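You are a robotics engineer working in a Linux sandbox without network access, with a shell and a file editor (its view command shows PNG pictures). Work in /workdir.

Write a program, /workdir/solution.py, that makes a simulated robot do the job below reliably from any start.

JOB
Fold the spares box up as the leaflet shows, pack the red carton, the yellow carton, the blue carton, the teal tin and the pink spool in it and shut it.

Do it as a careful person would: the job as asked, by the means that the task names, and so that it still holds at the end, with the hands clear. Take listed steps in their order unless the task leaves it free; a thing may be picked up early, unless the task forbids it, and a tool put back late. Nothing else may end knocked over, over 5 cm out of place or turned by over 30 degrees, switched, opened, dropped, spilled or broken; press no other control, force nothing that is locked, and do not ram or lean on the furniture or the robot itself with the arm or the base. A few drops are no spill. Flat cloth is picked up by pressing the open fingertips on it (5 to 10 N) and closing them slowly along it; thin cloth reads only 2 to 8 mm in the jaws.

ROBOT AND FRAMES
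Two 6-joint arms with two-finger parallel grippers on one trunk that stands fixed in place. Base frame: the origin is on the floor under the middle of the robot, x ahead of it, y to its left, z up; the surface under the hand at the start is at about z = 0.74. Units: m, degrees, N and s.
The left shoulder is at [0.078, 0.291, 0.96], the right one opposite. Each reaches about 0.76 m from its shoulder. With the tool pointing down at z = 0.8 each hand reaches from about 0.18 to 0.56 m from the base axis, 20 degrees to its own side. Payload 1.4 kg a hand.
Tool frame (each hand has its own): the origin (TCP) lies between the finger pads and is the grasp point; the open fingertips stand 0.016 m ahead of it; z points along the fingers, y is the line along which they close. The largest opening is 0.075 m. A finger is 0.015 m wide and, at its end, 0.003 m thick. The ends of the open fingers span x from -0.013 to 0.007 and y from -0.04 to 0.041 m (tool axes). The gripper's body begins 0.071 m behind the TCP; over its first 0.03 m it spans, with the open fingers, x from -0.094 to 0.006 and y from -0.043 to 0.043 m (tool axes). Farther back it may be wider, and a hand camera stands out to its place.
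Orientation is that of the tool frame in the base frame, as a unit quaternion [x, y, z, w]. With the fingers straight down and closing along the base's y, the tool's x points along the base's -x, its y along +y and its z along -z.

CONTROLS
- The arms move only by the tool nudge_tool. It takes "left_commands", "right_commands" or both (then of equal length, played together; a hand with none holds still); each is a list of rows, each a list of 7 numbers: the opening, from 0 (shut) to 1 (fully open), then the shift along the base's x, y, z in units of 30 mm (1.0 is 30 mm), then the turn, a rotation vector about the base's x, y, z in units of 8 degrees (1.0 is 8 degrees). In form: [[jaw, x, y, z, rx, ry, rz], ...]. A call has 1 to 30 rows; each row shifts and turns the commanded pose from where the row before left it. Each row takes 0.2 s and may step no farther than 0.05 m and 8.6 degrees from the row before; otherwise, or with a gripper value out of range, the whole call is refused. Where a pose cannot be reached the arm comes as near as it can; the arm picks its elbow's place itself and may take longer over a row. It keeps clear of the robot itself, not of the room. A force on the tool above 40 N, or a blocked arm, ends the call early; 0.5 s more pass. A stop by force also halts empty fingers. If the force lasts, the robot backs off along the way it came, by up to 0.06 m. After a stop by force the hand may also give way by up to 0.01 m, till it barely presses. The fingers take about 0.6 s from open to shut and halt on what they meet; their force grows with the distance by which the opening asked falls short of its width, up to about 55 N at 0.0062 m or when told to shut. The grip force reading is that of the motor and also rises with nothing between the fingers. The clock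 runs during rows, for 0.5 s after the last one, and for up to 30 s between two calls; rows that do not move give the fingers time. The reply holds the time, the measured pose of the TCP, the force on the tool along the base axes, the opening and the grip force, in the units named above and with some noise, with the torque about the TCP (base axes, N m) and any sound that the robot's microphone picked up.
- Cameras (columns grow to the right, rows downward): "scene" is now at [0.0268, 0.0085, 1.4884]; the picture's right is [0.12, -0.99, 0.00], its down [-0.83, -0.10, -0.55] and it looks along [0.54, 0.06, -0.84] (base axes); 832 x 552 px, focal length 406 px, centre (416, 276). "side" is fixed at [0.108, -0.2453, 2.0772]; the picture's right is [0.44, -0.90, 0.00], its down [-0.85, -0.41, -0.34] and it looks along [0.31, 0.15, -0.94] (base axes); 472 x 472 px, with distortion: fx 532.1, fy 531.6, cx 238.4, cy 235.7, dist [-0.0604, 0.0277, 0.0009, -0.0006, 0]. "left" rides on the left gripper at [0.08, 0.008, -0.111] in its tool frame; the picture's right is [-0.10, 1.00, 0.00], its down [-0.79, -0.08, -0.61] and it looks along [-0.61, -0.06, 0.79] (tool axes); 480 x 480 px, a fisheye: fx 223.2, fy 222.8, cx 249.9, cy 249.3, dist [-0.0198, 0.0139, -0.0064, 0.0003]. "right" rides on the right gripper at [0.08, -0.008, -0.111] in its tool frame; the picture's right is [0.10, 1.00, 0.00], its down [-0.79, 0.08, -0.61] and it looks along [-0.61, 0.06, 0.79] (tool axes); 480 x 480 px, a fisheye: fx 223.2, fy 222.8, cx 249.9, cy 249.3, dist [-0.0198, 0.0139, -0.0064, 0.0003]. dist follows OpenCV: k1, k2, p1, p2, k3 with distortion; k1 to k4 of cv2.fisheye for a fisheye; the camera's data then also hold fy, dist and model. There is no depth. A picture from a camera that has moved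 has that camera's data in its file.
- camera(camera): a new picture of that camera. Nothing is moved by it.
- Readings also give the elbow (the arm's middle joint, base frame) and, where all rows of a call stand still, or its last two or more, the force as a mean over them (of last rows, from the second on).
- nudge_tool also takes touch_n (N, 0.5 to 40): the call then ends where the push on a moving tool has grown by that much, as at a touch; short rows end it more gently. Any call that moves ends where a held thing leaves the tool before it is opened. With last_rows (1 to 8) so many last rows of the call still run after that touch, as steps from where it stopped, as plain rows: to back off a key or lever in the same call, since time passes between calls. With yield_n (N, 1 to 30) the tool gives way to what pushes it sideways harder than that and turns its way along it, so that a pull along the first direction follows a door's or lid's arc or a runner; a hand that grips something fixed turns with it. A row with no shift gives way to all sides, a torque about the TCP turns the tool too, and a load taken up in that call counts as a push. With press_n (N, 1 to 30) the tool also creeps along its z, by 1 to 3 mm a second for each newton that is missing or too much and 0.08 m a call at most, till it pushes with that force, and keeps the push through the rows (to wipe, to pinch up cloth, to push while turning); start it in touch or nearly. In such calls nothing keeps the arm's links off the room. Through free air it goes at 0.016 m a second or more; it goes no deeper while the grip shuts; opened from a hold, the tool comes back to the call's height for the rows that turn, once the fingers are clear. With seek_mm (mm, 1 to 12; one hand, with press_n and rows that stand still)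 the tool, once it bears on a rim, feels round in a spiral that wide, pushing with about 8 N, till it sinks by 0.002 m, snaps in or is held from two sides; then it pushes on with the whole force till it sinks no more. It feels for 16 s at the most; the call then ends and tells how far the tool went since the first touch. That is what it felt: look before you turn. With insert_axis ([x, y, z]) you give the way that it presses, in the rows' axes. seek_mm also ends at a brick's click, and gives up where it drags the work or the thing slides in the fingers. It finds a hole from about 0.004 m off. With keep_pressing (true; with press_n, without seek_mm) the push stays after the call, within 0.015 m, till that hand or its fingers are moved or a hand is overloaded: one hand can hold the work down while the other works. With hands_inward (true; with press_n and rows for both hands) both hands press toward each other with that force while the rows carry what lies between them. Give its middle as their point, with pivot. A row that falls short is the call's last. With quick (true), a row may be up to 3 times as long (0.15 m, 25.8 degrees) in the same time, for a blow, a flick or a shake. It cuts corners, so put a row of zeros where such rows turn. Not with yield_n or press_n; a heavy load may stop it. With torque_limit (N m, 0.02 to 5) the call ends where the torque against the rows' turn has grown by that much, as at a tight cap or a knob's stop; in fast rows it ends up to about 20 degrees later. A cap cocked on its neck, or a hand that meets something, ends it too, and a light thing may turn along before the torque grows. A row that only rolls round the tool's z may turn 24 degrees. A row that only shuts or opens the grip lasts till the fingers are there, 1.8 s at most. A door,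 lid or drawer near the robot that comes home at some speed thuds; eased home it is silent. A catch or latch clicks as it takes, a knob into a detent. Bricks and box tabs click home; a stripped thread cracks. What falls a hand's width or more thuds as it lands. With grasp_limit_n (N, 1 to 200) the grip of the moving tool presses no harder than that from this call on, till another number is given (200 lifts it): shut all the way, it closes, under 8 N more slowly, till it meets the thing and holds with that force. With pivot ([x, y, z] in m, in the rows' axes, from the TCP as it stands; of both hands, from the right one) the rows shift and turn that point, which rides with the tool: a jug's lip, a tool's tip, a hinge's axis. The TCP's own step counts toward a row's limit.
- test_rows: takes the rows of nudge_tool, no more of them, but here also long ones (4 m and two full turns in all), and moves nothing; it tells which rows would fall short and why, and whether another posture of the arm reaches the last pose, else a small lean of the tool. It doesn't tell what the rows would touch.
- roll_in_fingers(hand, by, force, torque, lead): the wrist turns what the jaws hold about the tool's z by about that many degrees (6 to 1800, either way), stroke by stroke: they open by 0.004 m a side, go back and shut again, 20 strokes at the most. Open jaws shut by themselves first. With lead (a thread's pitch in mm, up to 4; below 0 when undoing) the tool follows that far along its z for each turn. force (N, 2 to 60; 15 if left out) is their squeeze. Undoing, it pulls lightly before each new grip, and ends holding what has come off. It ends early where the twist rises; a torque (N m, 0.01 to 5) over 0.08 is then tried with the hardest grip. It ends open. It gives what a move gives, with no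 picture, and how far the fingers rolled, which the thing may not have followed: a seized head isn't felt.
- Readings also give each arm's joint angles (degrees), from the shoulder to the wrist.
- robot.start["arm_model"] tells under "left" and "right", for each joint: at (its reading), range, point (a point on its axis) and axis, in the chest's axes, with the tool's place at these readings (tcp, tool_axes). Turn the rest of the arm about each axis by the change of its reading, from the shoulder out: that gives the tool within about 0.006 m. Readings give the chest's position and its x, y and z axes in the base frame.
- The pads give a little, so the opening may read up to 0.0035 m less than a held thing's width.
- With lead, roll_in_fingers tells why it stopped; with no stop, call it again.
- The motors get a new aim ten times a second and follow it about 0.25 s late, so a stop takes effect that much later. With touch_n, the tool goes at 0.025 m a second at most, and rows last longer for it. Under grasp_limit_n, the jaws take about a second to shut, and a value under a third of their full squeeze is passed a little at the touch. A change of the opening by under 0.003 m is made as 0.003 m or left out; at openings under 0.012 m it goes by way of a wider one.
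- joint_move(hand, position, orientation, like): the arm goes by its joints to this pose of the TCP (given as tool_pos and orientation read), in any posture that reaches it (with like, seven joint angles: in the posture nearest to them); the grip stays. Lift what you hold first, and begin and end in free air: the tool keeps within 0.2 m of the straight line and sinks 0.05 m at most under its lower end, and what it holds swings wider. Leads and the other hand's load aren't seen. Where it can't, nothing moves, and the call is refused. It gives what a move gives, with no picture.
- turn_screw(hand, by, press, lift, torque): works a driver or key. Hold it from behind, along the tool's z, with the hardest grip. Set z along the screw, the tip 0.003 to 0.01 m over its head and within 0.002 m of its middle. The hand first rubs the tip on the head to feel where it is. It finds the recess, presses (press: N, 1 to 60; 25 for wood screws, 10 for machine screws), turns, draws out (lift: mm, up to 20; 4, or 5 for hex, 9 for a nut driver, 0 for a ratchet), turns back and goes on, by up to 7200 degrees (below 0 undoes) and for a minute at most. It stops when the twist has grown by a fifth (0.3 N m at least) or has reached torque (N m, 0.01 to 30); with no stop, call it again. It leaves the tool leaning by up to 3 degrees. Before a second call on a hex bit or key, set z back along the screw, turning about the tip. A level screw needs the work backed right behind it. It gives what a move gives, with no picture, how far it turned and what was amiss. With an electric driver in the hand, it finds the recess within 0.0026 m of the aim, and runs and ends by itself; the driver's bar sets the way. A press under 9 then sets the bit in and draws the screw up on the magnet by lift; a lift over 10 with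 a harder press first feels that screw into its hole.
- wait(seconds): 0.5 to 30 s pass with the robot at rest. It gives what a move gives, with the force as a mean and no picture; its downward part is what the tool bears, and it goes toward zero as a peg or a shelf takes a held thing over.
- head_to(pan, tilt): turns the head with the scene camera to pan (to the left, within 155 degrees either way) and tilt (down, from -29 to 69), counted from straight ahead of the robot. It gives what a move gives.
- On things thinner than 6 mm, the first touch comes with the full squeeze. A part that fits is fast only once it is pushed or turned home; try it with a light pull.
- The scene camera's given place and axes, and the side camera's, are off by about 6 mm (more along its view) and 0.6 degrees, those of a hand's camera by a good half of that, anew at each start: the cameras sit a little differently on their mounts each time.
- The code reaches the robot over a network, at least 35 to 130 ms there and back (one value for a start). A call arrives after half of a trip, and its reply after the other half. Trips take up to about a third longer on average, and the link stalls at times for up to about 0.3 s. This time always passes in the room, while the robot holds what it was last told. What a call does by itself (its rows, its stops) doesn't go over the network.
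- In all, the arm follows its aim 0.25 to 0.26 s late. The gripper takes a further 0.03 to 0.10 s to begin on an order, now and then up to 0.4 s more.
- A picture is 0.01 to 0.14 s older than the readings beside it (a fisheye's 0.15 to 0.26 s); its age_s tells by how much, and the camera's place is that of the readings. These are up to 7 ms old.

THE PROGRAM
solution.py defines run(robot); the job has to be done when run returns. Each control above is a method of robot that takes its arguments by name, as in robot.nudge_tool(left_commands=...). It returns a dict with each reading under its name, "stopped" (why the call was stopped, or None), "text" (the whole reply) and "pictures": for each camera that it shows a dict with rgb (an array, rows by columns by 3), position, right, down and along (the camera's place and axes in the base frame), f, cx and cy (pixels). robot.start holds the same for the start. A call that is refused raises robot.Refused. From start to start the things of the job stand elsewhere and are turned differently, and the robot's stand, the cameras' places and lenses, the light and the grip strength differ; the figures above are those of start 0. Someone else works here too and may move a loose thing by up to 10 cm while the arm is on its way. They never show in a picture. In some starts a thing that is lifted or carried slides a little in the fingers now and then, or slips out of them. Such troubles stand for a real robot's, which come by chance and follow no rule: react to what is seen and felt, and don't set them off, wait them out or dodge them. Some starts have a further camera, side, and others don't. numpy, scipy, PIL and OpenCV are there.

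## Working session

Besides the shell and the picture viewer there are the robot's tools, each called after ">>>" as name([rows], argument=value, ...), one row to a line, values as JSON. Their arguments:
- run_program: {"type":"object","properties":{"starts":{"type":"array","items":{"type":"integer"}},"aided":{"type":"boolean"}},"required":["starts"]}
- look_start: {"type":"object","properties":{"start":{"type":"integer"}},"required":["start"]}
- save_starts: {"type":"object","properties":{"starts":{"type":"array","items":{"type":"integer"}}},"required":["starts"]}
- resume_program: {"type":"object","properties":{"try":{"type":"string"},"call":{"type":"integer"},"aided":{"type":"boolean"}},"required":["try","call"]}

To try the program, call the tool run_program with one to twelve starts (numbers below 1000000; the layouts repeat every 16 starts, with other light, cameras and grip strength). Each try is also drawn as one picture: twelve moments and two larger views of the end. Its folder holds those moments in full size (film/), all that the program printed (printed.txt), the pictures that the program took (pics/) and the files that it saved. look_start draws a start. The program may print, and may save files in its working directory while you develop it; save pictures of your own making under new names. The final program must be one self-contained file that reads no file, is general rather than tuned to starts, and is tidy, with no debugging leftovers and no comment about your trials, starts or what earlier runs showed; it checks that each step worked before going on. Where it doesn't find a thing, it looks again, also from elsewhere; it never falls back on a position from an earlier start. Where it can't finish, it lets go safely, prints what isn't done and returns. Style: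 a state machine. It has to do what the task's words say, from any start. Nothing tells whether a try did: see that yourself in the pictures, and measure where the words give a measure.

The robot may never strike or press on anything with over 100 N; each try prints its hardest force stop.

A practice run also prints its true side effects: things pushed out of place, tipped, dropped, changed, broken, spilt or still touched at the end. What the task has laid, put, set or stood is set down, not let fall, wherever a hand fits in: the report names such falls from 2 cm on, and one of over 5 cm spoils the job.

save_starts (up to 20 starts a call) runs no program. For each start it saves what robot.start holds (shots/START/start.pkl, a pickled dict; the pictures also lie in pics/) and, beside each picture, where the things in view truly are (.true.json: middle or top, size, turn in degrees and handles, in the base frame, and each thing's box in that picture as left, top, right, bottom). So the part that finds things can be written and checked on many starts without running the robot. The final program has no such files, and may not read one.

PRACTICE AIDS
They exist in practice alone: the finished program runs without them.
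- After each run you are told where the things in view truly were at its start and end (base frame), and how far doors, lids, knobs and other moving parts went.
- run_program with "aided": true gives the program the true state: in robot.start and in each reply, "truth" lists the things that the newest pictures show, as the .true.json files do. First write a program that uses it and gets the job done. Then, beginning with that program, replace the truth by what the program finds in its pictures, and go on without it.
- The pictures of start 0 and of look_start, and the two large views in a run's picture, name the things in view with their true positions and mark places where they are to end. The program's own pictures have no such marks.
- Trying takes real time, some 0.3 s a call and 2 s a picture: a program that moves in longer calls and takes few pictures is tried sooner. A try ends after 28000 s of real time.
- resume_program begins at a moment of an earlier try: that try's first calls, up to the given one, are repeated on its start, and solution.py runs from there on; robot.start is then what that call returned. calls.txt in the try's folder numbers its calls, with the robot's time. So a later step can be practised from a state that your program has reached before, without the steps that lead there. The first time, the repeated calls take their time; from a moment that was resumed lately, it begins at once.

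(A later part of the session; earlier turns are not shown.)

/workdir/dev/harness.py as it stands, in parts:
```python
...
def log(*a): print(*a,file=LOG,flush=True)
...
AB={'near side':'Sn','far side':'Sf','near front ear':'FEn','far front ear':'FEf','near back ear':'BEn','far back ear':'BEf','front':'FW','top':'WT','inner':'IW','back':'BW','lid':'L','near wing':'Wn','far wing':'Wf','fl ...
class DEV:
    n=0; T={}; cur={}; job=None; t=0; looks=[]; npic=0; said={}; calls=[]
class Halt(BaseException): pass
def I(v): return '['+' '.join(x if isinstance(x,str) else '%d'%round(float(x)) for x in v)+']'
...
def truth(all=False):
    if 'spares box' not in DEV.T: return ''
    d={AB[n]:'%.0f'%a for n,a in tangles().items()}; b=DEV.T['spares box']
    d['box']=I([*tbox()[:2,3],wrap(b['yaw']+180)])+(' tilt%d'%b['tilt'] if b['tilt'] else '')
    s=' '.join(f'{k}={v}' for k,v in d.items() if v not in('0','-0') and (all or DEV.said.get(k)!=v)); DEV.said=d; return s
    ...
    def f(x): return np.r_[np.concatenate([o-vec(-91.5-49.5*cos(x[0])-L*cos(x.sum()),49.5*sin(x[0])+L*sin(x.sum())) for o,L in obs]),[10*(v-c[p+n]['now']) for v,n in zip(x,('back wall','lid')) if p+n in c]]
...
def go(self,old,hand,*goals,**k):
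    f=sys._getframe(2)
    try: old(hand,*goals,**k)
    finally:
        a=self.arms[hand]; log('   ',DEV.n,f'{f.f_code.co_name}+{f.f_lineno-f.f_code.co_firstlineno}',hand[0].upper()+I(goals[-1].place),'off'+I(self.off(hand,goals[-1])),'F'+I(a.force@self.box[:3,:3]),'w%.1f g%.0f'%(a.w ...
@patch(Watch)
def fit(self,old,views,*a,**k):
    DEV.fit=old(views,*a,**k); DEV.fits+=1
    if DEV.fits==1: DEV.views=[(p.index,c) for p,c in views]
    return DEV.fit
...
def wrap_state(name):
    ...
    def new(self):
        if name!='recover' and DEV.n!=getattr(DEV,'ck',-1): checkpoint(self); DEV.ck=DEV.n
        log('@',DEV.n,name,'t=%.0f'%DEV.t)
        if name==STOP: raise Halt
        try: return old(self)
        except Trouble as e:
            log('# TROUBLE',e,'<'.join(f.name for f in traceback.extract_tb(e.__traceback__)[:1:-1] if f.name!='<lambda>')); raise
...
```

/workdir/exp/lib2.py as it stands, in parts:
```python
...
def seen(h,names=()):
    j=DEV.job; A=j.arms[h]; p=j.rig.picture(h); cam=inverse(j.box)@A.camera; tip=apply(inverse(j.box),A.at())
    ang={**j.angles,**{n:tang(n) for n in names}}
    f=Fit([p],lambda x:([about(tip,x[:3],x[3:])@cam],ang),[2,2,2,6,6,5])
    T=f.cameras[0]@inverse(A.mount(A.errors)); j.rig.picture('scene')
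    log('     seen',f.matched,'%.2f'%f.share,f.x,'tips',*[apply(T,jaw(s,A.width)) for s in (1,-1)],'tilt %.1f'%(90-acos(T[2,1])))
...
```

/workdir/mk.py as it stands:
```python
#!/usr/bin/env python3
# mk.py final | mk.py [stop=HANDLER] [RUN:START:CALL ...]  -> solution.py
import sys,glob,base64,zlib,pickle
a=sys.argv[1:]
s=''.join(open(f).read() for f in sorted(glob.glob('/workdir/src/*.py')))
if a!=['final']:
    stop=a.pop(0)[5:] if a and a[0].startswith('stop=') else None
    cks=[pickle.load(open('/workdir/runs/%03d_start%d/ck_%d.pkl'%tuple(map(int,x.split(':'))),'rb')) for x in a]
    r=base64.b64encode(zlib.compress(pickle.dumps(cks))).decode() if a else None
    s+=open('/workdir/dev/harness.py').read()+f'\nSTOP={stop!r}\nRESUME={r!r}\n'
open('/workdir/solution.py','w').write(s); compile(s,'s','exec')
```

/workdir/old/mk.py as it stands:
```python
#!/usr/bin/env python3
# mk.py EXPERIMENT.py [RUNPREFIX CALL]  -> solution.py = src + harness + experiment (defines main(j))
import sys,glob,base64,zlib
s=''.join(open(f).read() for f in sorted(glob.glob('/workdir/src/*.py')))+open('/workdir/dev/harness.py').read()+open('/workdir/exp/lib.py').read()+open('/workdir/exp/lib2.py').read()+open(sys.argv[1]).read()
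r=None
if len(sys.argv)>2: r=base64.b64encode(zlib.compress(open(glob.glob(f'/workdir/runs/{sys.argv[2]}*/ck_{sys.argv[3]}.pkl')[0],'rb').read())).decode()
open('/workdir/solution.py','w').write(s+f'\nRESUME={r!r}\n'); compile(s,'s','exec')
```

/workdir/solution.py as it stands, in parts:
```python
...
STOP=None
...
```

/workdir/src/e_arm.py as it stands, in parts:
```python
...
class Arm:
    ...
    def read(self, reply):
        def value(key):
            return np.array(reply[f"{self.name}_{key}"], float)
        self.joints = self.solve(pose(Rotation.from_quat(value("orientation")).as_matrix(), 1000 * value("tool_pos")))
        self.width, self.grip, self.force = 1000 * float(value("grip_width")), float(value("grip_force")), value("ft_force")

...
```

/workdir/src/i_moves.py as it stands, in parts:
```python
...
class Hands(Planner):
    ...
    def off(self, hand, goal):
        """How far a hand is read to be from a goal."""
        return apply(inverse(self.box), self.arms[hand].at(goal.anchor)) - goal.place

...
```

>>> run_program(starts=[2,3,13,0,5,7], aided=true)

```text
start 2: the program ran to its end; ended at 1187 s after 485 calls; force stops 0; side effects: none; picture: runs/077_start2/film.png
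truly, at the start (base frame, m): spares box middle [0.495, -0.096, 0.741], turned -175.0 degrees; red carton middle [0.392, 0.19, 0.751], turned -72.0 degrees; spares box inside top [0.495, -0.098, 0.743], turned -175.0 degrees; yellow carton middle [0.468, 0.182, 0.751], turned -104.0 degrees; blue carton middle [0.556, 0.165, 0.751], turned -125.0 degrees; teal tin middle [0.44, 0.273, 0.751], turned -89.0 degrees; pink spool middle [0.574, 0.274, 0.748], turned -110.0 degrees; spares box right front ear middle [0.359, 0.01, 0.741], turned to -0.0 degrees (shut 90.0, open 0.0); spares box right side middle [0.369, -0.107, 0.741], turned to 0.0 degrees (shut 90.0, open 0.0); spares box right back ear middle [0.379, -0.222, 0.741], turned to 0.0 degrees (shut 90.0, open 0.0); spares box front wall middle [0.485, 0.02, 0.741], turned to -0.0 degrees (shut 90.0, open 0.0); spares box wall top middle [0.482, 0.048, 0.741], turned to -0.0 degrees (shut 90.0, open 0.0); spares box inner wall middle [0.48, 0.075, 0.741], turned to 0.0 degrees (shut 90.0, open 0.0); spares box back wall middle [0.505, -0.212, 0.741], turned to -0.0 degrees (shut 90.0, open 0.0); spares box right lid wing middle [0.399, -0.336, 0.741], turned to 0.0 degrees (shut 90.0, open 0.0); spares box left front ear middle [0.61, 0.032, 0.741], turned to -0.0 degrees (shut 90.0, open 0.0)
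truly, at the end (base frame, m): spares box middle [0.415, -0.096, 0.741], turned -177.0 degrees; red carton middle [0.392, 0.19, 0.751], turned -72.0 degrees; spares box inside top [0.415, -0.097, 0.743], turned -177.0 degrees; yellow carton middle [0.468, 0.182, 0.751], turned -104.0 degrees; blue carton middle [0.556, 0.165, 0.751], turned -125.0 degrees; teal tin middle [0.44, 0.273, 0.751], turned -89.0 degrees; pink spool middle [0.574, 0.274, 0.748], turned -110.0 degrees; spares box lid flap middle [0.434, -0.414, 0.816], turned to 1.2 degrees (shut 90.0, open 0.0); spares box right lid wing middle [0.312, -0.326, 0.776], turned to 0.0 degrees (shut 90.0, open 0.0); spares box lid middle [0.428, -0.316, 0.775], turned to 22.6 degrees (shut 90.0, open 0.0); spares box right back ear middle [0.347, -0.19, 0.766], turned to 85.8 degrees (shut 90.0, open 0.0); spares box left lid wing middle [0.544, -0.312, 0.776], turned to 0.0 degrees (shut 90.0, open 0.0)
truly, parts that move: spares box right front ear turns from 90 (shut) to 0 (open) degrees: -0 at the start, -78.9 to 155 on the way, 89.6 at the end; spares box right side turns from 90 (shut) to 0 (open) degrees: 0 at the start, 0 to 161.3 on the way, 90.5 at the end; spares box right back ear turns from 90 (shut) to 0 (open) degrees: 0 at the start, -75.6 to 161.7 on the way, 85.8 at the end; spares box front wall turns from 90 (shut) to 0 (open) degrees: -0 at the start, -2.3 to 90.6 on the way, 89.4 at the end; spares box wall top turns from 90 (shut) to 0 (open) degrees: -0 at the start, -0.4 to 97.8 on the way, 88.7 at the end; spares box inner wall turns from 90 (shut) to 0 (open) degrees: 0 at the start, 0 to 110.9 on the way, 90.5 at the end; spares box back wall turns from 90 (shut) to 0 (open) degrees: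 -0 at the start, -0.6 to 0.4 on the way, 0 at the end; spares box right lid wing turns from 90 (shut) to 0 (open) degrees: 0 at the start, 0 to 0 on the way, 0 at the end
Not done: raising the lid, folding the wings, folding the flap, packing the spares, shutting the lid

start 3: the program ran to its end; ended at 1730 s after 722 calls; force stops 0; side effects: none; picture: runs/077_start3/film.png
truly, at the start (base frame, m): spares box middle [0.398, -0.147, 0.741], turned 167.0 degrees; red carton middle [0.271, 0.109, 0.751], turned -90.0 degrees; spares box inside top [0.398, -0.149, 0.743], turned 167.0 degrees; yellow carton middle [0.364, 0.141, 0.751], turned -80.0 degrees; blue carton middle [0.513, 0.09, 0.751], turned -108.0 degrees; teal tin middle [0.359, 0.225, 0.751], turned -117.0 degrees; pink spool middle [0.44, 0.189, 0.748], turned -122.0 degrees; spares box right side middle [0.275, -0.118, 0.741], turned to 0.0 degrees (shut 90.0, open 0.0); spares box inner wall middle [0.438, 0.019, 0.741], turned to 0.0 degrees (shut 90.0, open 0.0); spares box right front ear middle [0.303, -0.004, 0.741], turned to -0.0 degrees (shut 90.0, open 0.0); spares box wall top middle [0.432, -0.007, 0.741], turned to -0.0 degrees (shut 90.0, open 0.0); spares box right back ear middle [0.249, -0.231, 0.741], turned to 0.0 degrees (shut 90.0, open 0.0); spares box front wall middle [0.425, -0.034, 0.741], turned to -0.0 degrees (shut 90.0, open 0.0); spares box back wall middle [0.371, -0.26, 0.741], turned to -0.0 degrees (shut 90.0, open 0.0); spares box right lid wing middle [0.231, -0.345, 0.741], turned to 0.0 degrees (shut 90.0, open 0.0); spares box left front ear middle [0.548, -0.062, 0.741], turned to -0.0 degrees (shut 90.0, open 0.0)
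truly, at the end (base frame, m): spares box middle [0.422, -0.117, 0.741], turned 164.0 degrees; red carton middle [0.271, 0.109, 0.751], turned -90.0 degrees; spares box inside top [0.421, -0.119, 0.743], turned 164.0 degrees; yellow carton middle [0.364, 0.141, 0.751], turned -80.0 degrees; blue carton middle [0.513, 0.09, 0.751], turned -108.0 degrees; teal tin middle [0.359, 0.225, 0.751], turned -117.0 degrees; pink spool middle [0.44, 0.189, 0.748], turned -122.0 degrees; spares box lid flap middle [0.343, -0.386, 0.893], turned to -3.0 degrees (shut 90.0, open 0.0); spares box right lid wing middle [0.254, -0.278, 0.826], turned to -1.0 degrees (shut 90.0, open 0.0); spares box lid middle [0.366, -0.308, 0.824], turned to 8.2 degrees (shut 90.0, open 0.0); spares box left lid wing middle [0.464, -0.326, 0.841], turned to 84.8 degrees (shut 90.0, open 0.0); spares box back wall middle [0.39, -0.225, 0.755], turned to 32.4 degrees (shut 90.0, open 0.0); spares box right back ear middle [0.325, -0.183, 0.766], turned to 85.7 degrees (shut 90.0, open 0.0)
truly, parts that move: spares box right side turns from 90 (shut) to 0 (open) degrees: 0 at the start, 0 to 161.1 on the way, 90.1 at the end; spares box inner wall turns from 90 (shut) to 0 (open) degrees: 0 at the start, 0 to 110.1 on the way, 92.1 at the end; spares box right front ear turns from 90 (shut) to 0 (open) degrees: -0 at the start, -78.6 to 156.7 on the way, 89.6 at the end; spares box wall top turns from 90 (shut) to 0 (open) degrees: -0 at the start, -0.4 to 97.8 on the way, 87.1 at the end; spares box right back ear turns from 90 (shut) to 0 (open) degrees: 0 at the start, -78.5 to 159.8 on the way, 85.7 at the end; spares box front wall turns from 90 (shut) to 0 (open) degrees: -0 at the start,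 -6.3 to 90.6 on the way, 89.4 at the end; spares box back wall turns from 90 (shut) to 0 (open) degrees: -0 at the start, -1 to 38.4 on the way, 32.4 at the end; spares box right lid wing turns from 90 (shut) to 0 (open) degrees: 0 at the start, -3.9 to 9.7 on the way, -1 at the end
Trouble while folding the wings: a hand fell short of its way
Trouble while folding the wings: a hand fell short of its way
Trouble while folding the wings: a hand fell short of its way
Trouble while folding the wings: a hand fell short of its way
Trouble while folding the wings: a hand fell short of its way
Trouble while folding the wings: a hand fell short of its way
Trouble while folding the wings: a hand fell short of its way
Trouble while folding the wings: a hand fell short of its way
Trouble while folding the wings: a hand fell short of its way
Trouble while folding the wings: a hand fell short of its way
Trouble while folding the wings: a hand fell short of its way
Not done: folding the wings, folding the flap, packing the spares, shutting the lid

start 13: the program ran to its end; ended at 1653 s after 711 calls; force stops 0; side effects: none; picture: runs/077_start13/film.png
truly, at the start (base frame, m): spares box middle [0.452, -0.198, 0.741], turned 168.0 degrees; red carton middle [0.317, 0.13, 0.751], turned -77.0 degrees; spares box inside top [0.451, -0.2, 0.743], turned 168.0 degrees; yellow carton middle [0.456, 0.123, 0.751], turned -89.0 degrees; blue carton middle [0.563, 0.09, 0.751], turned -109.0 degrees; teal tin middle [0.412, 0.198, 0.751], turned -73.0 degrees; pink spool middle [0.49, 0.212, 0.748], turned -100.0 degrees; spares box right front ear middle [0.353, -0.057, 0.741], turned to -0.0 degrees (shut 90.0, open 0.0); spares box right side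 middle [0.328, -0.172, 0.741], turned to 0.0 degrees (shut 90.0, open 0.0); spares box front wall middle [0.476, -0.084, 0.741], turned to -0.0 degrees (shut 90.0, open 0.0); spares box wall top middle [0.482, -0.057, 0.741], turned to -0.0 degrees (shut 90.0, open 0.0); spares box right back ear middle [0.305, -0.285, 0.741], turned to 0.0 degrees (shut 90.0, open 0.0); spares box inner wall middle [0.487, -0.03, 0.741], turned to 0.0 degrees (shut 90.0, open 0.0); spares box back wall middle [0.428, -0.312, 0.741], turned to -0.0 degrees (shut 90.0, open 0.0); spares box left front ear middle [0.599, -0.109, 0.741], turned to -0.0 degrees (shut 90.0, open 0.0); spares box left side middle [0.575, -0.224, 0.741], turned to 0.0 degrees (shut 90.0, open 0.0)
truly, at the end (base frame, m): spares box middle [0.408, 0.092, 0.741], turned -177.0 degrees; red carton middle [0.412, 0.105, 0.754], turned -87.0 degrees; spares box inside top [0.408, 0.09, 0.743], turned -177.0 degrees; yellow carton middle [0.35, 0.109, 0.754], turned -87.0 degrees; blue carton middle [0.469, 0.114, 0.754], turned -89.0 degrees; teal tin middle [0.37, 0.036, 0.754], turned -125.0 degrees; pink spool middle [0.448, 0.043, 0.751], turned -151.0 degrees; spares box right front ear middle [0.331, 0.176, 0.767], turned to 89.6 degrees (shut 90.0, open 0.0); spares box wall top middle [0.404, 0.18, 0.791], turned to 79.2 degrees (shut 90.0, open 0.0); spares box front wall middle [0.403, 0.183, 0.766], turned to 89.5 degrees (shut 90.0, open 0.0); spares box inner wall middle [0.404, 0.176, 0.768], turned to 99.8 degrees (shut 90.0, open 0.0); spares box left front ear middle [0.476, 0.184, 0.767], turned to 89.6 degrees (shut 90.0, open 0.0); spares box right side middle [0.306, 0.087, 0.766], turned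 to 88.9 degrees (shut 90.0, open 0.0); spares box lid flap middle [0.411, 0.027, 0.955], turned to 59.4 degrees (shut 90.0, open 0.0); spares box left side middle [0.51, 0.097, 0.766], turned to 88.9 degrees (shut 90.0, open 0.0); spares box right lid wing middle [0.314, 0.004, 0.864], turned to 85.4 degrees (shut 90.0, open 0.0)
truly, parts that move: spares box right front ear turns from 90 (shut) to 0 (open) degrees: -0 at the start, -78.9 to 151.5 on the way, 89.6 at the end; spares box right side turns from 90 (shut) to 0 (open) degrees: 0 at the start, 0 to 161.4 on the way, 88.9 at the end; spares box front wall turns from 90 (shut) to 0 (open) degrees: -0 at the start, -2.8 to 90.7 on the way, 89.5 at the end; spares box wall top turns from 90 (shut) to 0 (open) degrees: -0 at the start, -0.1 to 84 on the way, 79.2 at the end; spares box right back ear turns from 90 (shut) to 0 (open) degrees: 0 at the start, -78.9 to 161.4 on the way, 87.9 at the end; spares box inner wall turns from 90 (shut) to 0 (open) degrees: 0 at the start, 0 to 109.1 on the way, 99.8 at the end; spares box back wall turns from 90 (shut) to 0 (open) degrees: -0 at the start, -0.4 to 90.5 on the way, 56.3 at the end; spares box left front ear turns from 90 (shut) to 0 (open) degrees: -0 at the start, -54.9 to 149.2 on the way, 89.6 at the end
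Trouble while folding the ears in: a hand fell short of its way
Trouble while shutting the lid: the box doesn't look as it should
Trouble while shutting the lid: the wings don't go into the box
Trouble while shutting the lid: the wings don't go into the box
Trouble while shutting the lid: the wings don't go into the box
The box is folded, packed and shut.

start 0: the program ran to its end; ended at 1108 s after 457 calls; force stops 1, the hardest at 40 N; side effects: none; picture: runs/077_start0/film.png
truly, at the start (base frame, m): spares box middle [0.514, -0.141, 0.741], turned 178.0 degrees; red carton middle [0.42, 0.109, 0.751], turned -93.0 degrees; spares box inside top [0.514, -0.143, 0.743], turned 178.0 degrees; yellow carton middle [0.506, 0.129, 0.751], turned -91.0 degrees; blue carton middle [0.632, 0.176, 0.751], turned -105.0 degrees; teal tin middle [0.469, 0.219, 0.751], turned -87.0 degrees; pink spool middle [0.538, 0.212, 0.748], turned -97.0 degrees; spares box right side middle [0.388, -0.136, 0.741], turned to 0.0 degrees (shut 90.0, open 0.0); spares box right front ear middle [0.393, -0.019, 0.741], turned to -0.0 degrees (shut 90.0, open 0.0); spares box right back ear middle [0.384, -0.252, 0.741], turned to 0.0 degrees (shut 90.0, open 0.0); spares box front wall middle [0.519, -0.025, 0.741], turned to -0.0 degrees (shut 90.0, open 0.0); spares box wall top middle [0.52, 0.003, 0.741], turned to -0.0 degrees (shut 90.0, open 0.0); spares box inner wall middle [0.521, 0.03, 0.741], turned to 0.0 degrees (shut 90.0, open 0.0); spares box back wall middle [0.51, -0.257, 0.741], turned to -0.0 degrees (shut 90.0, open 0.0); spares box right lid wing middle [0.39, -0.367, 0.741], turned to 0.0 degrees (shut 90.0, open 0.0); spares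 box lid middle [0.506, -0.368, 0.741], turned to 0.0 degrees (shut 90.0, open 0.0)
truly, at the end (base frame, m): spares box middle [0.423, -0.11, 0.741], turned -175.0 degrees; red carton middle [0.395, 0.189, 0.751], turned -94.0 degrees; spares box inside top [0.424, -0.112, 0.743], turned -175.0 degrees; yellow carton middle [0.506, 0.129, 0.751], turned -91.0 degrees; blue carton middle [0.632, 0.176, 0.751], turned -105.0 degrees; teal tin middle [0.469, 0.219, 0.751], turned -87.0 degrees; pink spool middle [0.538, 0.212, 0.748], turned -97.0 degrees; spares box lid flap middle [0.45, -0.422, 0.833], turned to 0.8 degrees (shut 90.0, open 0.0); spares box right lid wing middle [0.327, -0.34, 0.786], turned to 0.3 degrees (shut 90.0, open 0.0); spares box lid middle [0.442, -0.327, 0.784], turned to 23.2 degrees (shut 90.0, open 0.0); spares box right back ear middle [0.358, -0.207, 0.766], turned to 85.6 degrees (shut 90.0, open 0.0)
truly, parts that move: spares box right side turns from 90 (shut) to 0 (open) degrees: 0 at the start, 0 to 160.9 on the way, 90.6 at the end; spares box right front ear turns from 90 (shut) to 0 (open) degrees: -0 at the start, -78.3 to 155.2 on the way, 89.6 at the end; spares box right back ear turns from 90 (shut) to 0 (open) degrees: 0 at the start, -71.9 to 160.5 on the way, 85.6 at the end; spares box front wall turns from 90 (shut) to 0 (open) degrees: -0 at the start, -2.4 to 90.6 on the way, 89.4 at the end; spares box wall top turns from 90 (shut) to 0 (open) degrees: -0 at the start, -0.4 to 97.8 on the way, 89 at the end; spares box inner wall turns from 90 (shut) to 0 (open) degrees: 0 at the start, 0 to 108.5 on the way, 90.2 at the end; spares box back wall turns from 90 (shut) to 0 (open) degrees: -0 at the start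, -0.4 to 5.1 on the way, 3.9 at the end; spares box right lid wing turns from 90 (shut) to 0 (open) degrees: 0 at the start, 0 to 0.3 on the way, 0.3 at the end
Not done: raising the lid, folding the wings, folding the flap, packing the spares, shutting the lid

start 5: the program ran to its end; ended at 2161 s after 872 calls; force stops 0; side effects: none; picture: runs/077_start5/film.png
truly, at the start (base frame, m): spares box middle [0.452, -0.274, 0.741], turned 175.0 degrees; red carton middle [0.325, 0.064, 0.751], turned -63.0 degrees; spares box inside top [0.452, -0.276, 0.743], turned 175.0 degrees; yellow carton middle [0.418, 0.035, 0.751], turned -88.0 degrees; blue carton middle [0.536, 0.047, 0.751], turned -92.0 degrees; teal tin middle [0.414, 0.126, 0.751], turned -110.0 degrees; pink spool middle [0.499, 0.175, 0.748], turned -85.0 degrees; spares box right front ear middle [0.337, -0.146, 0.741], turned to -0.0 degrees (shut 90.0, open 0.0); spares box right side middle [0.326, -0.263, 0.741], turned to 0.0 degrees (shut 90.0, open 0.0); spares box front wall middle [0.462, -0.158, 0.741], turned to -0.0 degrees (shut 90.0, open 0.0); spares box wall top middle [0.465, -0.131, 0.741], turned to -0.0 degrees (shut 90.0, open 0.0); spares box inner wall middle [0.467, -0.103, 0.741], turned to -0.0 degrees (shut 90.0, open 0.0); spares box right back ear middle [0.316, -0.379, 0.741], turned to 0.0 degrees (shut 90.0, open 0.0); spares box back wall middle [0.442, -0.39, 0.741], turned to -0.0 degrees (shut 90.0, open 0.0); spares box left front ear middle [0.588, -0.168, 0.741], turned to -0.0 degrees (shut 90.0, open 0.0); spares box left side middle [0.578, -0.285, 0.741], turned to 0.0 degrees (shut 90.0, open 0.0)
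truly, at the end (base frame, m): spares box middle [0.456, -0.137, 0.741], turned 160.0 degrees; red carton middle [0.325, 0.064, 0.751], turned -63.0 degrees; spares box inside top [0.456, -0.139, 0.743], turned 160.0 degrees; yellow carton middle [0.418, 0.035, 0.751], turned -88.0 degrees; blue carton middle [0.536, 0.047, 0.751], turned -92.0 degrees; teal tin middle [0.414, 0.126, 0.751], turned -110.0 degrees; pink spool middle [0.499, 0.175, 0.748], turned -85.0 degrees; spares box lid flap middle [0.359, -0.403, 0.89], turned to -3.9 degrees (shut 90.0, open 0.0); spares box right lid wing middle [0.278, -0.287, 0.826], turned to 0.9 degrees (shut 90.0, open 0.0); spares box lid middle [0.388, -0.324, 0.824], turned to 5.1 degrees (shut 90.0, open 0.0); spares box left lid wing middle [0.482, -0.349, 0.841], turned to 90.8 degrees (shut 90.0, open 0.0); spares box back wall middle [0.418, -0.242, 0.755], turned to 34.1 degrees (shut 90.0, open 0.0); spares box right back ear middle [0.356, -0.196, 0.766], turned to 85.9 degrees (shut 90.0, open 0.0)
truly, parts that move: spares box right front ear turns from 90 (shut) to 0 (open) degrees: -0 at the start, -78.9 to 159.6 on the way, 89.6 at the end; spares box right side turns from 90 (shut) to 0 (open) degrees: 0 at the start, 0 to 161.4 on the way, 90.3 at the end; spares box front wall turns from 90 (shut) to 0 (open) degrees: -0 at the start, -1.5 to 90.9 on the way, 89.4 at the end; spares box wall top turns from 90 (shut) to 0 (open) degrees: -0 at the start, -0.2 to 96.6 on the way, 88.3 at the end; spares box inner wall turns from 90 (shut) to 0 (open) degrees: -0 at the start, -0 to 108 on the way, 90.9 at the end; spares box right back ear turns from 90 (shut) to 0 (open) degrees: 0 at the start, -78.9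 to 159.4 on the way, 85.9 at the end; spares box back wall turns from 90 (shut) to 0 (open) degrees: -0 at the start, -0.7 to 34.3 on the way, 34.1 at the end; spares box left front ear turns from 90 (shut) to 0 (open) degrees: -0 at the start, -77.6 to 143.8 on the way, 89.6 at the end
Trouble while raising the sides: stopped in row 14 (left hand): the arm was blocked (hand on something outside); the commanded pose is now the measured one
Trouble while folding the wings: a hand fell short of its way
Trouble while folding the wings: a hand fell short of its way
Trouble while folding the wings: a hand fell short of its way
Trouble while folding the wings: the right hand hasn't closed on the card
Trouble while folding the wings: a hand fell short of its way
Trouble while folding the wings: the right hand hasn't closed on the card
Trouble while folding the wings: a hand fell short of its way
Trouble while folding the wings: a hand fell short of its way
Trouble while folding the wings: a hand fell short of its way
Trouble while folding the wings: a hand fell short of its way
Not done: folding the wings, folding the flap, packing the spares, shutting the lid

start 7: the program ran to its end; ended at 1235 s after 508 calls; force stops 0; side effects: none; picture: runs/077_start7/film.png
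truly, at the start (base frame, m): spares box middle [0.334, -0.203, 0.741], turned 167.0 degrees; red carton middle [0.244, 0.022, 0.751], turned -124.0 degrees; spares box inside top [0.333, -0.204, 0.743], turned 167.0 degrees; yellow carton middle [0.354, 0.028, 0.751], turned -74.0 degrees; blue carton middle [0.465, 0.059, 0.751], turned -90.0 degrees; teal tin middle [0.328, 0.123, 0.751], turned -79.0 degrees; pink spool middle [0.402, 0.114, 0.748], turned -91.0 degrees; spares box front wall middle [0.359, -0.089, 0.741], turned to -0.0 degrees (shut 90.0, open 0.0); spares box left side middle [0.457, -0.23, 0.741], turned to 0.0 degrees (shut 90.0, open 0.0); spares box wall top middle [0.366, -0.062, 0.741], turned to -0.0 degrees (shut 90.0, open 0.0); spares box right side middle [0.211, -0.175, 0.741], turned to 0.0 degrees (shut 90.0, open 0.0); spares box back wall middle [0.308, -0.316, 0.741], turned to -0.0 degrees (shut 90.0, open 0.0); spares box inner wall middle [0.372, -0.035, 0.741], turned to -0.0 degrees (shut 90.0, open 0.0); spares box left front ear middle [0.483, -0.116, 0.741], turned to -0.0 degrees (shut 90.0, open 0.0); spares box right front ear middle [0.237, -0.06, 0.741], turned to -0.0 degrees (shut 90.0, open 0.0); spares box left back ear middle [0.431, -0.343, 0.741], turned to 0.0 degrees (shut 90.0, open 0.0)
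truly, at the end (base frame, m): spares box middle [0.38, -0.131, 0.741], turned 179.0 degrees; red carton middle [0.244, 0.022, 0.751], turned -124.0 degrees; spares box inside top [0.38, -0.133, 0.743], turned 179.0 degrees; yellow carton middle [0.354, 0.028, 0.751], turned -74.0 degrees; blue carton middle [0.465, 0.059, 0.751], turned -90.0 degrees; teal tin middle [0.328, 0.123, 0.751], turned -79.0 degrees; pink spool middle [0.402, 0.114, 0.748], turned -91.0 degrees; spares box lid flap middle [0.376, -0.444, 0.831], turned to 1.3 degrees (shut 90.0, open 0.0); spares box right lid wing middle [0.261, -0.35, 0.783], turned to 0.0 degrees (shut 90.0, open 0.0); spares box lid middle [0.377, -0.349, 0.782], turned to 26.1 degrees (shut 90.0, open 0.0); spares box left lid wing middle [0.493, -0.354, 0.783], turned to 0.0 degrees (shut 90.0, open 0.0); spares box right back ear middle [0.305, -0.221, 0.766], turned to 85.9 degrees (shut 90.0, open 0.0); spares box back wall middle [0.379, -0.248, 0.742], turned to 1.0 degrees (shut 90.0, open 0.0)
truly, parts that move: spares box front wall turns from 90 (shut) to 0 (open) degrees: -0 at the start, -2.3 to 90.6 on the way, 89.4 at the end; spares box left side turns from 90 (shut) to 0 (open) degrees: 0 at the start, 0 to 160.9 on the way, 90.3 at the end; spares box wall top turns from 90 (shut) to 0 (open) degrees: -0 at the start, -0.2 to 97.9 on the way, 89.9 at the end; spares box right side turns from 90 (shut) to 0 (open) degrees: 0 at the start, 0 to 160.8 on the way, 90.4 at the end; spares box back wall turns from 90 (shut) to 0 (open) degrees: -0 at the start, -1.1 to 1.3 on the way, 1 at the end; spares box inner wall turns from 90 (shut) to 0 (open) degrees: -0 at the start, -0 to 110.2 on the way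, 89.2 at the end; spares box left front ear turns from 90 (shut) to 0 (open) degrees: -0 at the start, -77.5 to 153.8 on the way, 89.6 at the end; spares box right front ear turns from 90 (shut) to 0 (open) degrees: -0 at the start, -77.7 to 156.6 on the way, 89.6 at the end
Not done: raising the lid, folding the wings, folding the flap, packing the spares, shutting the lid
```

```bash
cd /workdir; cat lg; cat /tmp/off/all.txt; grep -n '^@.* lid' runs/077_start2/log.txt | head -3
```

```text
#!/bin/bash
# lg RUN [N]: condensed logs
for d in /workdir/runs/$(printf %03d $1)_*; do echo == $(basename $d); grep -v "^    plan \|rise+\|hold_down+3\|take_wall\|settle\|^    [0-9]* look\|^    spare" $d/log.txt | sed 's/ (the readings are from after the stop)//;s/; the commanded pose is now the measured one//' | cut -c1-${3:-150} | head -${2:-60}; done
The box is folded, packed and shut. 0 [514 -141] SHUT calls 436 t=1290 cpu 108 
The box is folded, packed and shut. 1 [468 -151] SHUT calls 453 t=1309 cpu 109 
The box is folded, packed and shut. 10 [389 -111] SHUT calls 445 t=1261 cpu 99 
The box is folded, packed and shut. 11 [439 -161] SHUT calls 460 t=1324 cpu 108 
The box is folded, packed and shut. 12 [499 -279] SHUT calls 505 t=1486 cpu 177 
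The box is folded, packed and shut. 13 [452 -198] SHUT calls 450 t=1301 cpu 111 
The box is folded, packed and shut. 15 [413 -247] SHUT calls 442 t=1273 cpu 123 
The box is folded, packed and shut. 2 [495 -96] SHUT calls 440 t=1276 cpu 104 
The box is folded, packed and shut. 3 [398 -147] SHUT calls 437 t=1253 cpu 105 
The box is folded, packed and shut. 4 [488 -106] SHUT calls 448 t=1306 cpu 112 
The box is folded, packed and shut. 5 [452 -274] SHUT calls 459 t=1334 cpu 133 
The box is folded, packed and shut. 6 [450 -100] SHUT calls 447 t=1289 cpu 115 
The box is folded, packed and shut. 7 [334 -203] SHUT calls 465 t=1304 cpu 174 
The box is folded, packed and shut. 8 [494 -167] SHUT calls 446 t=1279 cpu 98 
The box is folded, packed and shut. 9 [452 -171] SHUT calls 452 t=1305 cpu 107 
Trouble while packing the spares: the hands find no room for the next step 14 [348 -234] PACK calls 295 t=873 cpu 120 
304:@ 399 lid t=946
317:@ 416 lid t=991
330:@ 433 lid t=1039
```

```bash
cd /workdir && for s in 2 3; do awk '/^@.* lid /{c++} c==1' runs/077_start$s/log.txt | cut -c1-170 | head -22; echo; done
```

```text
@ 399 lid t=946
    plan  raise_lid back 0.6/0 [1 55 30 33 7] at [418 -118 2]  1s
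= raise_lid back 0.6/0 [1 55 30 33 7] at [418 -118 2]  
    402 look 49 193 0.87 d[-1 0 0] err[-1 1 0]  0s
    403 take_wall+3 L[-102 55 22] off[-1 0 0] F[0 0 1] w40.1 g0 
    404 close_on_card+1 L[-102 55 22] off[0 1 -2] F[0 1 1] w2.3 g35 
    406 raise_lid+15 L[-102 60 28] off[-1 3 -2] F[0 -1 0] w2.3 g34 L=-1 box=[417 -115 2] tilt9
    407 raise_lid+16 R[0 -329 51] off[3 -10 -1] F[1 -3 -1] w39.5 g0 box=[418 -114 3] tilt9
    409 raise_lid+18 R[0 -23 224] off[-2 3 1] F[1 0 1] w39.5 g0 Fl=1 L=11 box=[419 -111 3]
    410 raise_lid+19 R[0 -345 117] off[1 0 0] F[-3 3 0] w39.5 g0 L=20
    411 leave_wall+1 L[-102 55 22] off[1 -1 2] F[-1 1 0] w36.1 g0 
    412 rise+4 L[-102 55 70] off[-2 0 0] F[-2 3 1] w36.1 g0 
# 416 look 50 238 0.95 d[0 8 1] err[-1 1 0] BW 1(0) L 19(20) 4s

@ 418 lid t=952
    plan  raise_lid back 6.6/0 [1 55 25 24 19] at [398 -142 13]  3s
    plan free raise_lid back 0.8/0 [1 50 24 34 1] at [408 -83 -1]  1s
    plan  carry 0.0/0 [left front -1 0 8] at [398 -142 13]  1s
    421 look 50 234 0.92 d[0 0 0] err[0 0 0]  0s
    422 take_wall+3 L[0 88 22] off[0 -1 -1] F[-1 1 0] w40.0 g0 
    423 close_on_card+1 L[0 88 22] off[0 0 -4] F[2 -4 0] w8.6 g36 IW=92 FW=90 box=[399 -144 13]
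    425 leave_wall+1 L[0 89 22] off[0 0 -1] F[0 -1 0] w35.6 g0 WT=88 IW=91 FW=89 box=[408 -87 -1]
    426 rise+4 L[0 89 70] off[0 0 -1] F[0 0 -2] w35.6 g0 
    429 look 51 261 0.91 d[1 -3 0] err[0 0 0]  0s
    plan  raise_lid back 0.2/0 [1 55 23 35 0] at [408 -87 -1]  0s
= raise_lid back 0.2/0 [1 55 23 35 0] at [408 -87 -1]  moved
    432 look 52 205 0.89 d[0 0 0] err[0 -1 0]  0s
    433 take_wall+3 L[-102 55 22] off[-1 -1 0] F[0 0 1] w39.6 g0 
    434 close_on_card+1 L[-102 55 22] off[-1 0 -2] F[0 0 0] w2.2 g38 
    436 raise_lid+15 L[-102 59 28] off[-1 2 -2] F[1 -1 0] w2.2 g39 L=-1 box=[408 -83 -1] tilt9
    437 raise_lid+16 R[0 -328 51] off[-2 -5 -2] F[1 -3 0] w40.0 g0 box=[408 -83 0] tilt9
    439 raise_lid+18 R[0 -23 224] off[-4 2 -2] F[1 0 1] w40.0 g0 Fl=2 L=22 BEn=90 BW=89 box=[408 -80 0]
    440 raise_lid+19 R[0 -344 118] off[-5 0 -3] F[-1 1 0] w40.0 g0 L=8 BEn=86 BW=32
    441 leave_wall+1 L[-102 55 22] off[-1 0 -1] F[0 1 0] w36.0 g0 box=[409 -81 0]
    442 rise+4 L[-102 55 70] off[1 0 0] F[0 -1 -2] w36.0 g0 
# 446 look 53 245 0.96 d[1 6 0] err[-1 0 -1] BW 34(32) L 7(8) 1s
```

```bash
cd /workdir && for s in 2 0 7 13 5; do echo == $s; grep -E "^= raise_lid|raise_lid\+1[89]" runs/077_start$s/log.txt | cut -c1-130 | head -6; done; ls runs/077_start2 | head -30 | tr '\n' ' '; sed -n 1,125p src/b_model.py
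```

```text
== 2
= raise_lid back 0.6/0 [1 55 30 33 7] at [418 -118 2]  
    409 raise_lid+18 R[0 -23 224] off[-2 3 1] F[1 0 1] w39.5 g0 Fl=1 L=11 box=[419 -111 3]
    410 raise_lid+19 R[0 -345 117] off[1 0 0] F[-3 3 0] w39.5 g0 L=20
= raise_lid back 0.6/0 [1 55 24 30 4] at [418 -110 3]  
    426 raise_lid+18 R[0 -23 224] off[-1 4 0] F[1 -1 1] w39.5 g0 L=27 box=[417 -107 3]
    427 raise_lid+19 R[0 -346 117] off[1 0 1] F[-4 5 0] w39.5 g0 L=21
== 0
= raise_lid back 1.5/0 [1 55 22 29 12] at [422 -131 3]  
    381 raise_lid+18 R[0 -23 224] off[-2 4 -2] F[1 0 -1] w39.8 g0 Fl=2 L=12 Sn=91 BW=5 box=[420 -132 4]
    382 raise_lid+19 R[0 -346 117] off[0 1 1] F[1 0 -1] w39.8 g0 Fl=1 L=23 BW=4
= raise_lid back 1.4/0 [1 55 22 30 12] at [424 -125 4]  
    398 raise_lid+18 R[0 -23 224] off[-5 4 -3] F[-1 0 0] w40.3 g0 L=25 box=[421 -128 4]
    399 raise_lid+19 R[0 -346 117] off[0 0 -1] F[-3 4 0] w40.3 g0 L=23
== 7
= raise_lid back 0.5/0 [1 55 27 32 5] at [387 -158 -2]  
    432 raise_lid+18 R[0 -23 224] off[-5 2 -1] F[0 0 0] w40.5 g0 Fl=1 L=11 BW=1 Sn=91 box=[385 -146 -1]
    433 raise_lid+19 R[0 -345 117] off[-4 0 -2] F[-3 4 0] w40.5 g0 L=24
= raise_lid back 0.5/0 [1 55 29 33 4] at [387 -150 -1]  
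    449 raise_lid+18 R[0 -23 224] off[-3 3 0] F[1 0 0] w39.7 g0 L=26 box=[383 -143 -1]
    450 raise_lid+19 R[0 -345 117] off[-2 0 0] F[-2 3 1] w39.7 g0 L=25
== 13
= raise_lid back 0.4/0 [1 51 23 34 1] at [405 -118 -6]  moved
    374 raise_lid+18 R[0 -23 224] off[-2 1 -1] F[-1 -1 0] w40.3 g0 Fl=2 L=22 BEn=90 BW=88 Sn=91 box=[407 -113 -5]
    375 raise_lid+19 R[0 -344 118] off[0 0 0] F[-2 3 0] w40.3 g0 L=8 BEn=86 BW=32
== 5
= raise_lid back 3.3/0 [1 55 23 26 15] at [364 -185 8]  
    584 raise_lid+18 R[0 -23 224] off[-1 2 -1] F[-1 -1 1] w40.0 g0 BEn=90 Fl=2 L=20 BW=91 box=[373 -170 9]
    585 raise_lid+19 R[0 -347 116] off[0 1 0] F[-3 6 -1] w40.2 g0 BEn=86 Fl=1 L=5 BW=34
calls.pkl calls.txt ck_0.pkl ck_102.pkl ck_159.pkl ck_190.pkl ck_222.pkl ck_253.pkl ck_274.pkl ck_28.pkl ck_295.pkl ck_353.pkl ck_390.pkl ck_399.pkl ck_4.pkl ck_416.pkl ck_433.pkl ck_450.pkl ck_467.pkl ck_54.pkl film film.png log.txt looks.pkl pics printed.txt solution.py # ---------------------------------------------------------------- the blank

CARD = 3.0


class Panel:
    """A rigid piece of the blank, given as it lies flat; it reaches out from its crease."""

    def __init__(self, parent, hinge, outward, corners, kinds):
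        self.parent = parent
        self.hinge = vec(*hinge, CARD / 2)
        self.outward = vec(*outward, 0)
        self.axis = np.cross(self.outward, Z)
        self.corners = np.array(corners, float)
        self.outline = np.c_[self.corners, np.full(len(corners), CARD / 2)]
        self.kinds = kinds  # a letter for each side: c its own crease, e cut edge, - neither


def strip(parent, v0, v1, half0, half1, kinds):
    corners = [(-half0, v0), (half0, v0), (half1, v1), (-half1, v1)]
    return Panel(parent, (0, v0), (0, np.sign(v1 - v0)), corners, kinds)


def cut_blank():
    panels = {
        "floor": strip(None, -91.5, 91.5, 101.5, 101.5, "----"),
        "front": strip("floor", 91.5, 140.5, 103, 103, "ce-e"),
        "top": strip("front", 140.5, 147.5, 99, 99, "c---"),
        "inner": strip("top", 147.5, 195, 98, 98, "ceee"),
        "back": strip("floor", -91.5, -140.6, 103, 103, "ce-e"),
        "lid": strip("back", -140.6, -313.5, 97, 97, "c---"),
        "flap": strip("lid", -313.5, -353, 93, 80, "ceee"),
    }
    for name, s in (("near", -1), ("far", 1)):
        def mirrored(*corners):
            return [(s * u, v) for u, v in corners]
        panels[name + " side"] = Panel(
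            "floor", (s * 101.5, 0), (s, 0), mirrored((101.5, -88.5), (101.5, 88.5), (150.4, 88.5), (150.4, -88.5)), "c-e-")
        panels[name + " front ear"] = Panel(
            name + " side", (0, 88.5), (0, 1),
            mirrored((104.5, 88.5), (148.7, 88.5), (148.7, 128), (139, 148), (104.5, 148)), "ceeee")
        panels[name + " back ear"] = Panel(
            name + " side", (0, -88.5), (0, -1),
            mirrored((104.5, -88.5), (148.7, -88.5), (148.7, -125), (138, -143.7), (104.5, -143.7)), "ceeee")
        panels[name + " wing"] = Panel(
            "lid", (s * 97, 0), (s, 0),
            mirrored((97, -305), (97, -145), (111, -149), (122, -162), (137, -189), (137, -290)), "c-eeee")
    return panels


PANELS = cut_blank()
NAMES = list(PANELS)


def panel_frames(angles):
    """For each panel the motion from where it lies flat to where the crease angles put it."""
    frames = {}
    for name, panel in PANELS.items():
        if panel.parent is None:
            frames[name] = np.eye(4)
        elif angles.get(name, 0):
            frames[name] = frames[panel.parent] @ about(panel.hinge, panel.axis * angles[name])
        else:
            frames[name] = frames[panel.parent]
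    return frames


class Solid:
    """The blank at some crease angles, each panel as the space behind eight planes: its sides, then its faces."""
    # what a surface's brightness and yellowness are made of: mean and spread of each feature's share in either
    LOOKS = np.array([
        (0, 0.2, 0, 0.06),  # normal along u
        (0, 0.2, 0, 0.06),  # normal along v
        (0.3, 0.12, -0.05, 0.04),  # normal upward
        (0.03, 0.12, 0.08, 0.06),  # table
        (-0.16, 0.15, 0.03, 0.03),  # outer face
        (-0.26, 0.13, 0.04, 0.06),  # cut rim
        (-0.06, 0.05, 0.01, 0.02),  # crease line
        (-0.24, 0.17, 0.05, 0.02),  # slot
        (-0.12, 0.12, 0, 0.04),  # narrow nook
        (-0.1, 0.2, 0, 0.03),  # wide nook
    ])

    def __init__(self, angles):
        self.frames = np.array(list(panel_frames(angles).values()))
        self.backs = np.linalg.inv(self.frames)
        planes = SIDES.copy()
        planes[:, 0, 3] -= [min(abs(angles.get(name, 0)) / 90, 1) for name in NAMES]
        self.planes = np.float32(np.swapaxes(planes @ self.backs, 0, 1))

    def heights(self, points):
        return self.planes[..., :3] @ np.float32(points).T + self.planes[..., 3:]

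    def cast(self, eye, rays):
        """How far rays from the eye go, and the features of the surfaces that they meet."""
        slopes = self.planes[..., :3] @ np.float32(rays).T + np.float32(1e-9)
        crossings = -self.heights(eye[None]) / slopes
        entries = np.where(slopes < 0, crossings, 0)
        entry = entries.max(0)
        entry[entry > np.where(slopes > 0, crossings, np.inf).min(0)] = np.inf
        panel, to_table = entry.argmin(0), eye[2] / np.maximum(-rays[:, 2], 0.05)
        side = entries[:, panel, np.arange(len(rays))].argmax(0)
        card, depth = entry.min(0) < to_table, np.minimum(entry.min(0), to_table)
        points = eye + rays * depth[:, None]
        normals = np.where(card[:, None], self.planes[side, panel, :3], Z)
        flat = np.einsum("nij,nj->ni", self.backs[panel], np.c_[points, np.ones(len(rays))])
        inset = -np.einsum("nij,nj->ni", SIDES[panel], flat)
        line = np.exp(-0.5 * (np.where(CREASED[panel], inset, 99).min(1) / 1.5) ** 2) * card * (side == 7)
        slot = card & (panel == 0) & (np.abs(np.abs(flat[:, 0]) - 56) < 19) & (np.abs(flat[:, 1] - 85.3) < 2)
        nooks = [1 - np.clip(self.heights(points + size * normals).max(0).min(0) / size, 0, 1) for size in (4, 20)]
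        return depth, np.column_stack([normals, ~card, card & (side == 6), card & CUT[panel, side], line, slot, *nooks])


def bounding_planes(panel):
    along = np.roll(panel.outline, -1, axis=0) - panel.outline
    normals = unit(np.cross(along, Z))
    normals *= np.sign(((panel.outline - panel.outline.mean(0)) * normals).sum(1))[:, None]
    sides = np.c_[normals, -(panel.outline * normals).sum(1)]
    return np.vstack([sides, [(0, 0, 1, -99)] * (6 - len(sides)) + [(0, 0, -1, 0), (0, 0, 1, -CARD)]])


SIDES = np.array([bounding_planes(panel) for panel in PANELS.values()])
CUT, CREASED = (np.array([[kind in kinds for kind in panel.kinds.ljust(8)] for panel in PANELS.values()]) for kinds in ("e", "c-"))
```

```bash
cd /workdir && python3 - <<'EOF'
s=open('dev/harness.py').read()
s=s.replace("""    f=sys._getframe(2)
    try: old(hand,*goals,**k)
    finally:
        a=self.arms[hand]; log(""","""    f=sys._getframe(2)
    if f'{f.f_code.co_name}+{f.f_lineno-f.f_code.co_firstlineno}' in SPLIT or f.f_code.co_name in SPLIT:
        for g in goals[:-1]:
            old(hand,g,**{**k,'rest':0}); a=self.arms[hand]; log('     .',hand[0].upper()+I(g.place),'off'+I(self.off(hand,g)),'F'+I(a.force@self.box[:3,:3]),'w%.1f'%a.width,truth())
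        goals=goals[-1:]
    try: old(hand,*goals,**k)
    finally:
        a=self.arms[hand]; log(""").replace("class DEV:","SPLIT=()\nclass DEV:")
open('dev/harness.py','w').write(s)
s=open('mk.py').read()
s=s.replace("    cks=[","    split=a.pop(0)[6:].split(',') if a and a[0].startswith('split=') else ()\n    cks=[").replace("RESUME={r!r}\\n","RESUME={r!r}\\nSPLIT={split!r}\\n").replace("[stop=HANDLER]","[stop=HANDLER[:N]] [split=FUNC[+LINE],..]")
open('mk.py','w').write(s)
s=open('dev/harness.py').read()
s=s.replace("        if name==STOP: raise Halt\n","        DEV.seen[name]+=1\n        if any(x in(name,f'{name}:{DEV.seen[name]}') for x in (STOP or '').split(',')): raise Halt\n").replace("said={};","said={}; seen=Counter();")
open('dev/harness.py','w').write(s)
EOF
./mk.py stop=lid:2,wings split=raise_lid+18 77:2:399; grep -E "^=|^#|^!|^@" runs/077_start3/log.txt | awk '/^@.* wings /{c++} c>=1' | cut -c1-210 | head -24
```

```text
@ 446 wings t=1019
= bend back 0.0/0 [near side -1 0 20 8 -1 4 15] at [450 -75 -41]  moved
# 479 look 58 265 0.96 d[2 2 1] err[0 -1 0] Wf 85(85) BW 30(31) L 7(8) 2s
@ 479 wings t=1106
= bend back 4.5/0 [near side 1 2 20 8 0 3 15] at [424 -112 -13]  moved
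! 502 ["right hand out of reach, approached as far as the arm can: row 7 (row 7: the arm would meet the robot's body; short by 0.004 m and 3.0 degrees)"]
# TROUBLE a hand fell short of its way play<move<go<go<bend<fold_wing
@ 502 recover t=1169
# 511 look 63 143 0.96 d[-1 0 0] err[0 -1 -1] Wn -2(0) BW 33(32) L 7(8) 1s
@ 511 wings t=1191
= bend back 4.5/0 [near side 1 2 20 8 0 3 12] at [425 -113 -14]  
! 523 ["right hand out of reach, approached as far as the arm can: row 3 (row 3: the arm would meet the robot's body; short by 0.004 m and 3.0 degrees)"]
# TROUBLE a hand fell short of its way play<move<go<go<bend<fold_wing
@ 523 recover t=1227
# 532 look 66 141 0.97 d[0 1 0] err[0 -1 0] Wn -1(2) BW 33(33) L 7(8) 1s
@ 532 wings t=1244
= bend back 4.6/0 [front -1 2 17 12 1 3 11] at [423 -113 -14]  
! 544 ["right hand out of reach, approached as far as the arm can: row 4 (row 4: the arm would meet the robot's body; short by 0.003 m and 3.0 degrees)"]
# TROUBLE a hand fell short of its way play<move<go<go<bend<fold_wing
@ 544 recover t=1282
# 553 look 69 152 0.99 d[1 -1 0] err[0 -1 0] Wn -2(1) BW 33(32) L 6(8) 1s
@ 553 wings t=1299
= bend back 4.5/0 [near side 1 2 20 6 0 3 13] at [424 -116 -14]  
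! 565 ["right hand out of reach, approached as far as the arm can: row 5 (row 5: the arm would meet the robot's body; short by 0.003 m and 3.0 degrees)"]
```

>>> resume_program(try="077_start2", call=399, aided=true)

```text
start 2: the program ran to its end; ended at 996 s after 27 calls; force stops 0; side effects: none; picture: runs/078_start2/film.png
truly, at the start (base frame, m): spares box middle [0.495, -0.096, 0.741], turned -175.0 degrees; red carton middle [0.392, 0.19, 0.751], turned -72.0 degrees; spares box inside top [0.495, -0.098, 0.743], turned -175.0 degrees; yellow carton middle [0.468, 0.182, 0.751], turned -104.0 degrees; blue carton middle [0.556, 0.165, 0.751], turned -125.0 degrees; teal tin middle [0.44, 0.273, 0.751], turned -89.0 degrees; pink spool middle [0.574, 0.274, 0.748], turned -110.0 degrees; spares box right front ear middle [0.359, 0.01, 0.741], turned to -0.0 degrees (shut 90.0, open 0.0); spares box right side middle [0.369, -0.107, 0.741], turned to 0.0 degrees (shut 90.0, open 0.0); spares box right back ear middle [0.379, -0.222, 0.741], turned to 0.0 degrees (shut 90.0, open 0.0); spares box front wall middle [0.485, 0.02, 0.741], turned to -0.0 degrees (shut 90.0, open 0.0); spares box wall top middle [0.482, 0.048, 0.741], turned to -0.0 degrees (shut 90.0, open 0.0); spares box inner wall middle [0.48, 0.075, 0.741], turned to 0.0 degrees (shut 90.0, open 0.0); spares box back wall middle [0.505, -0.212, 0.741], turned to -0.0 degrees (shut 90.0, open 0.0); spares box right lid wing middle [0.399, -0.336, 0.741], turned to 0.0 degrees (shut 90.0, open 0.0); spares box left front ear middle [0.61, 0.032, 0.741], turned to -0.0 degrees (shut 90.0, open 0.0)
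truly, at the end (base frame, m): spares box middle [0.418, -0.111, 0.741], turned -177.0 degrees; red carton middle [0.392, 0.19, 0.751], turned -72.0 degrees; spares box inside top [0.418, -0.113, 0.743], turned -177.0 degrees; yellow carton middle [0.468, 0.182, 0.751], turned -104.0 degrees; blue carton middle [0.556, 0.165, 0.751], turned -125.0 degrees; teal tin middle [0.44, 0.273, 0.751], turned -89.0 degrees; pink spool middle [0.574, 0.274, 0.748], turned -110.0 degrees; spares box lid flap middle [0.43, -0.387, 0.897], turned to 1.5 degrees (shut 90.0, open 0.0); spares box right lid wing middle [0.311, -0.317, 0.827], turned to 0.0 degrees (shut 90.0, open 0.0); spares box lid middle [0.427, -0.309, 0.825], turned to 13.0 degrees (shut 90.0, open 0.0); spares box right back ear middle [0.348, -0.205, 0.766], turned to 86.1 degrees (shut 90.0, open 0.0); spares box left lid wing middle [0.543, -0.306, 0.827], turned to 0.0 degrees (shut 90.0, open 0.0); spares box back wall middle [0.423, -0.224, 0.754], turned to 29.8 degrees (shut 90.0, open 0.0)
truly, parts that move: spares box right front ear turns from 90 (shut) to 0 (open) degrees: -0 at the start, -78.9 to 155 on the way, 89.6 at the end; spares box right side turns from 90 (shut) to 0 (open) degrees: 0 at the start, 0 to 161.3 on the way, 90.7 at the end; spares box right back ear turns from 90 (shut) to 0 (open) degrees: 0 at the start, -75.6 to 161.7 on the way, 86.1 at the end; spares box front wall turns from 90 (shut) to 0 (open) degrees: -0 at the start, -2.3 to 90.6 on the way, 89.4 at the end; spares box wall top turns from 90 (shut) to 0 (open) degrees: -0 at the start, -0.4 to 97.8 on the way, 88.7 at the end; spares box inner wall turns from 90 (shut) to 0 (open) degrees: 0 at the start,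 0 to 110.9 on the way, 90.5 at the end; spares box back wall turns from 90 (shut) to 0 (open) degrees: -0 at the start, -0.6 to 29.8 on the way, 29.8 at the end; spares box right lid wing turns from 90 (shut) to 0 (open) degrees: 0 at the start, 0 to 0 on the way, 0 at the end
```

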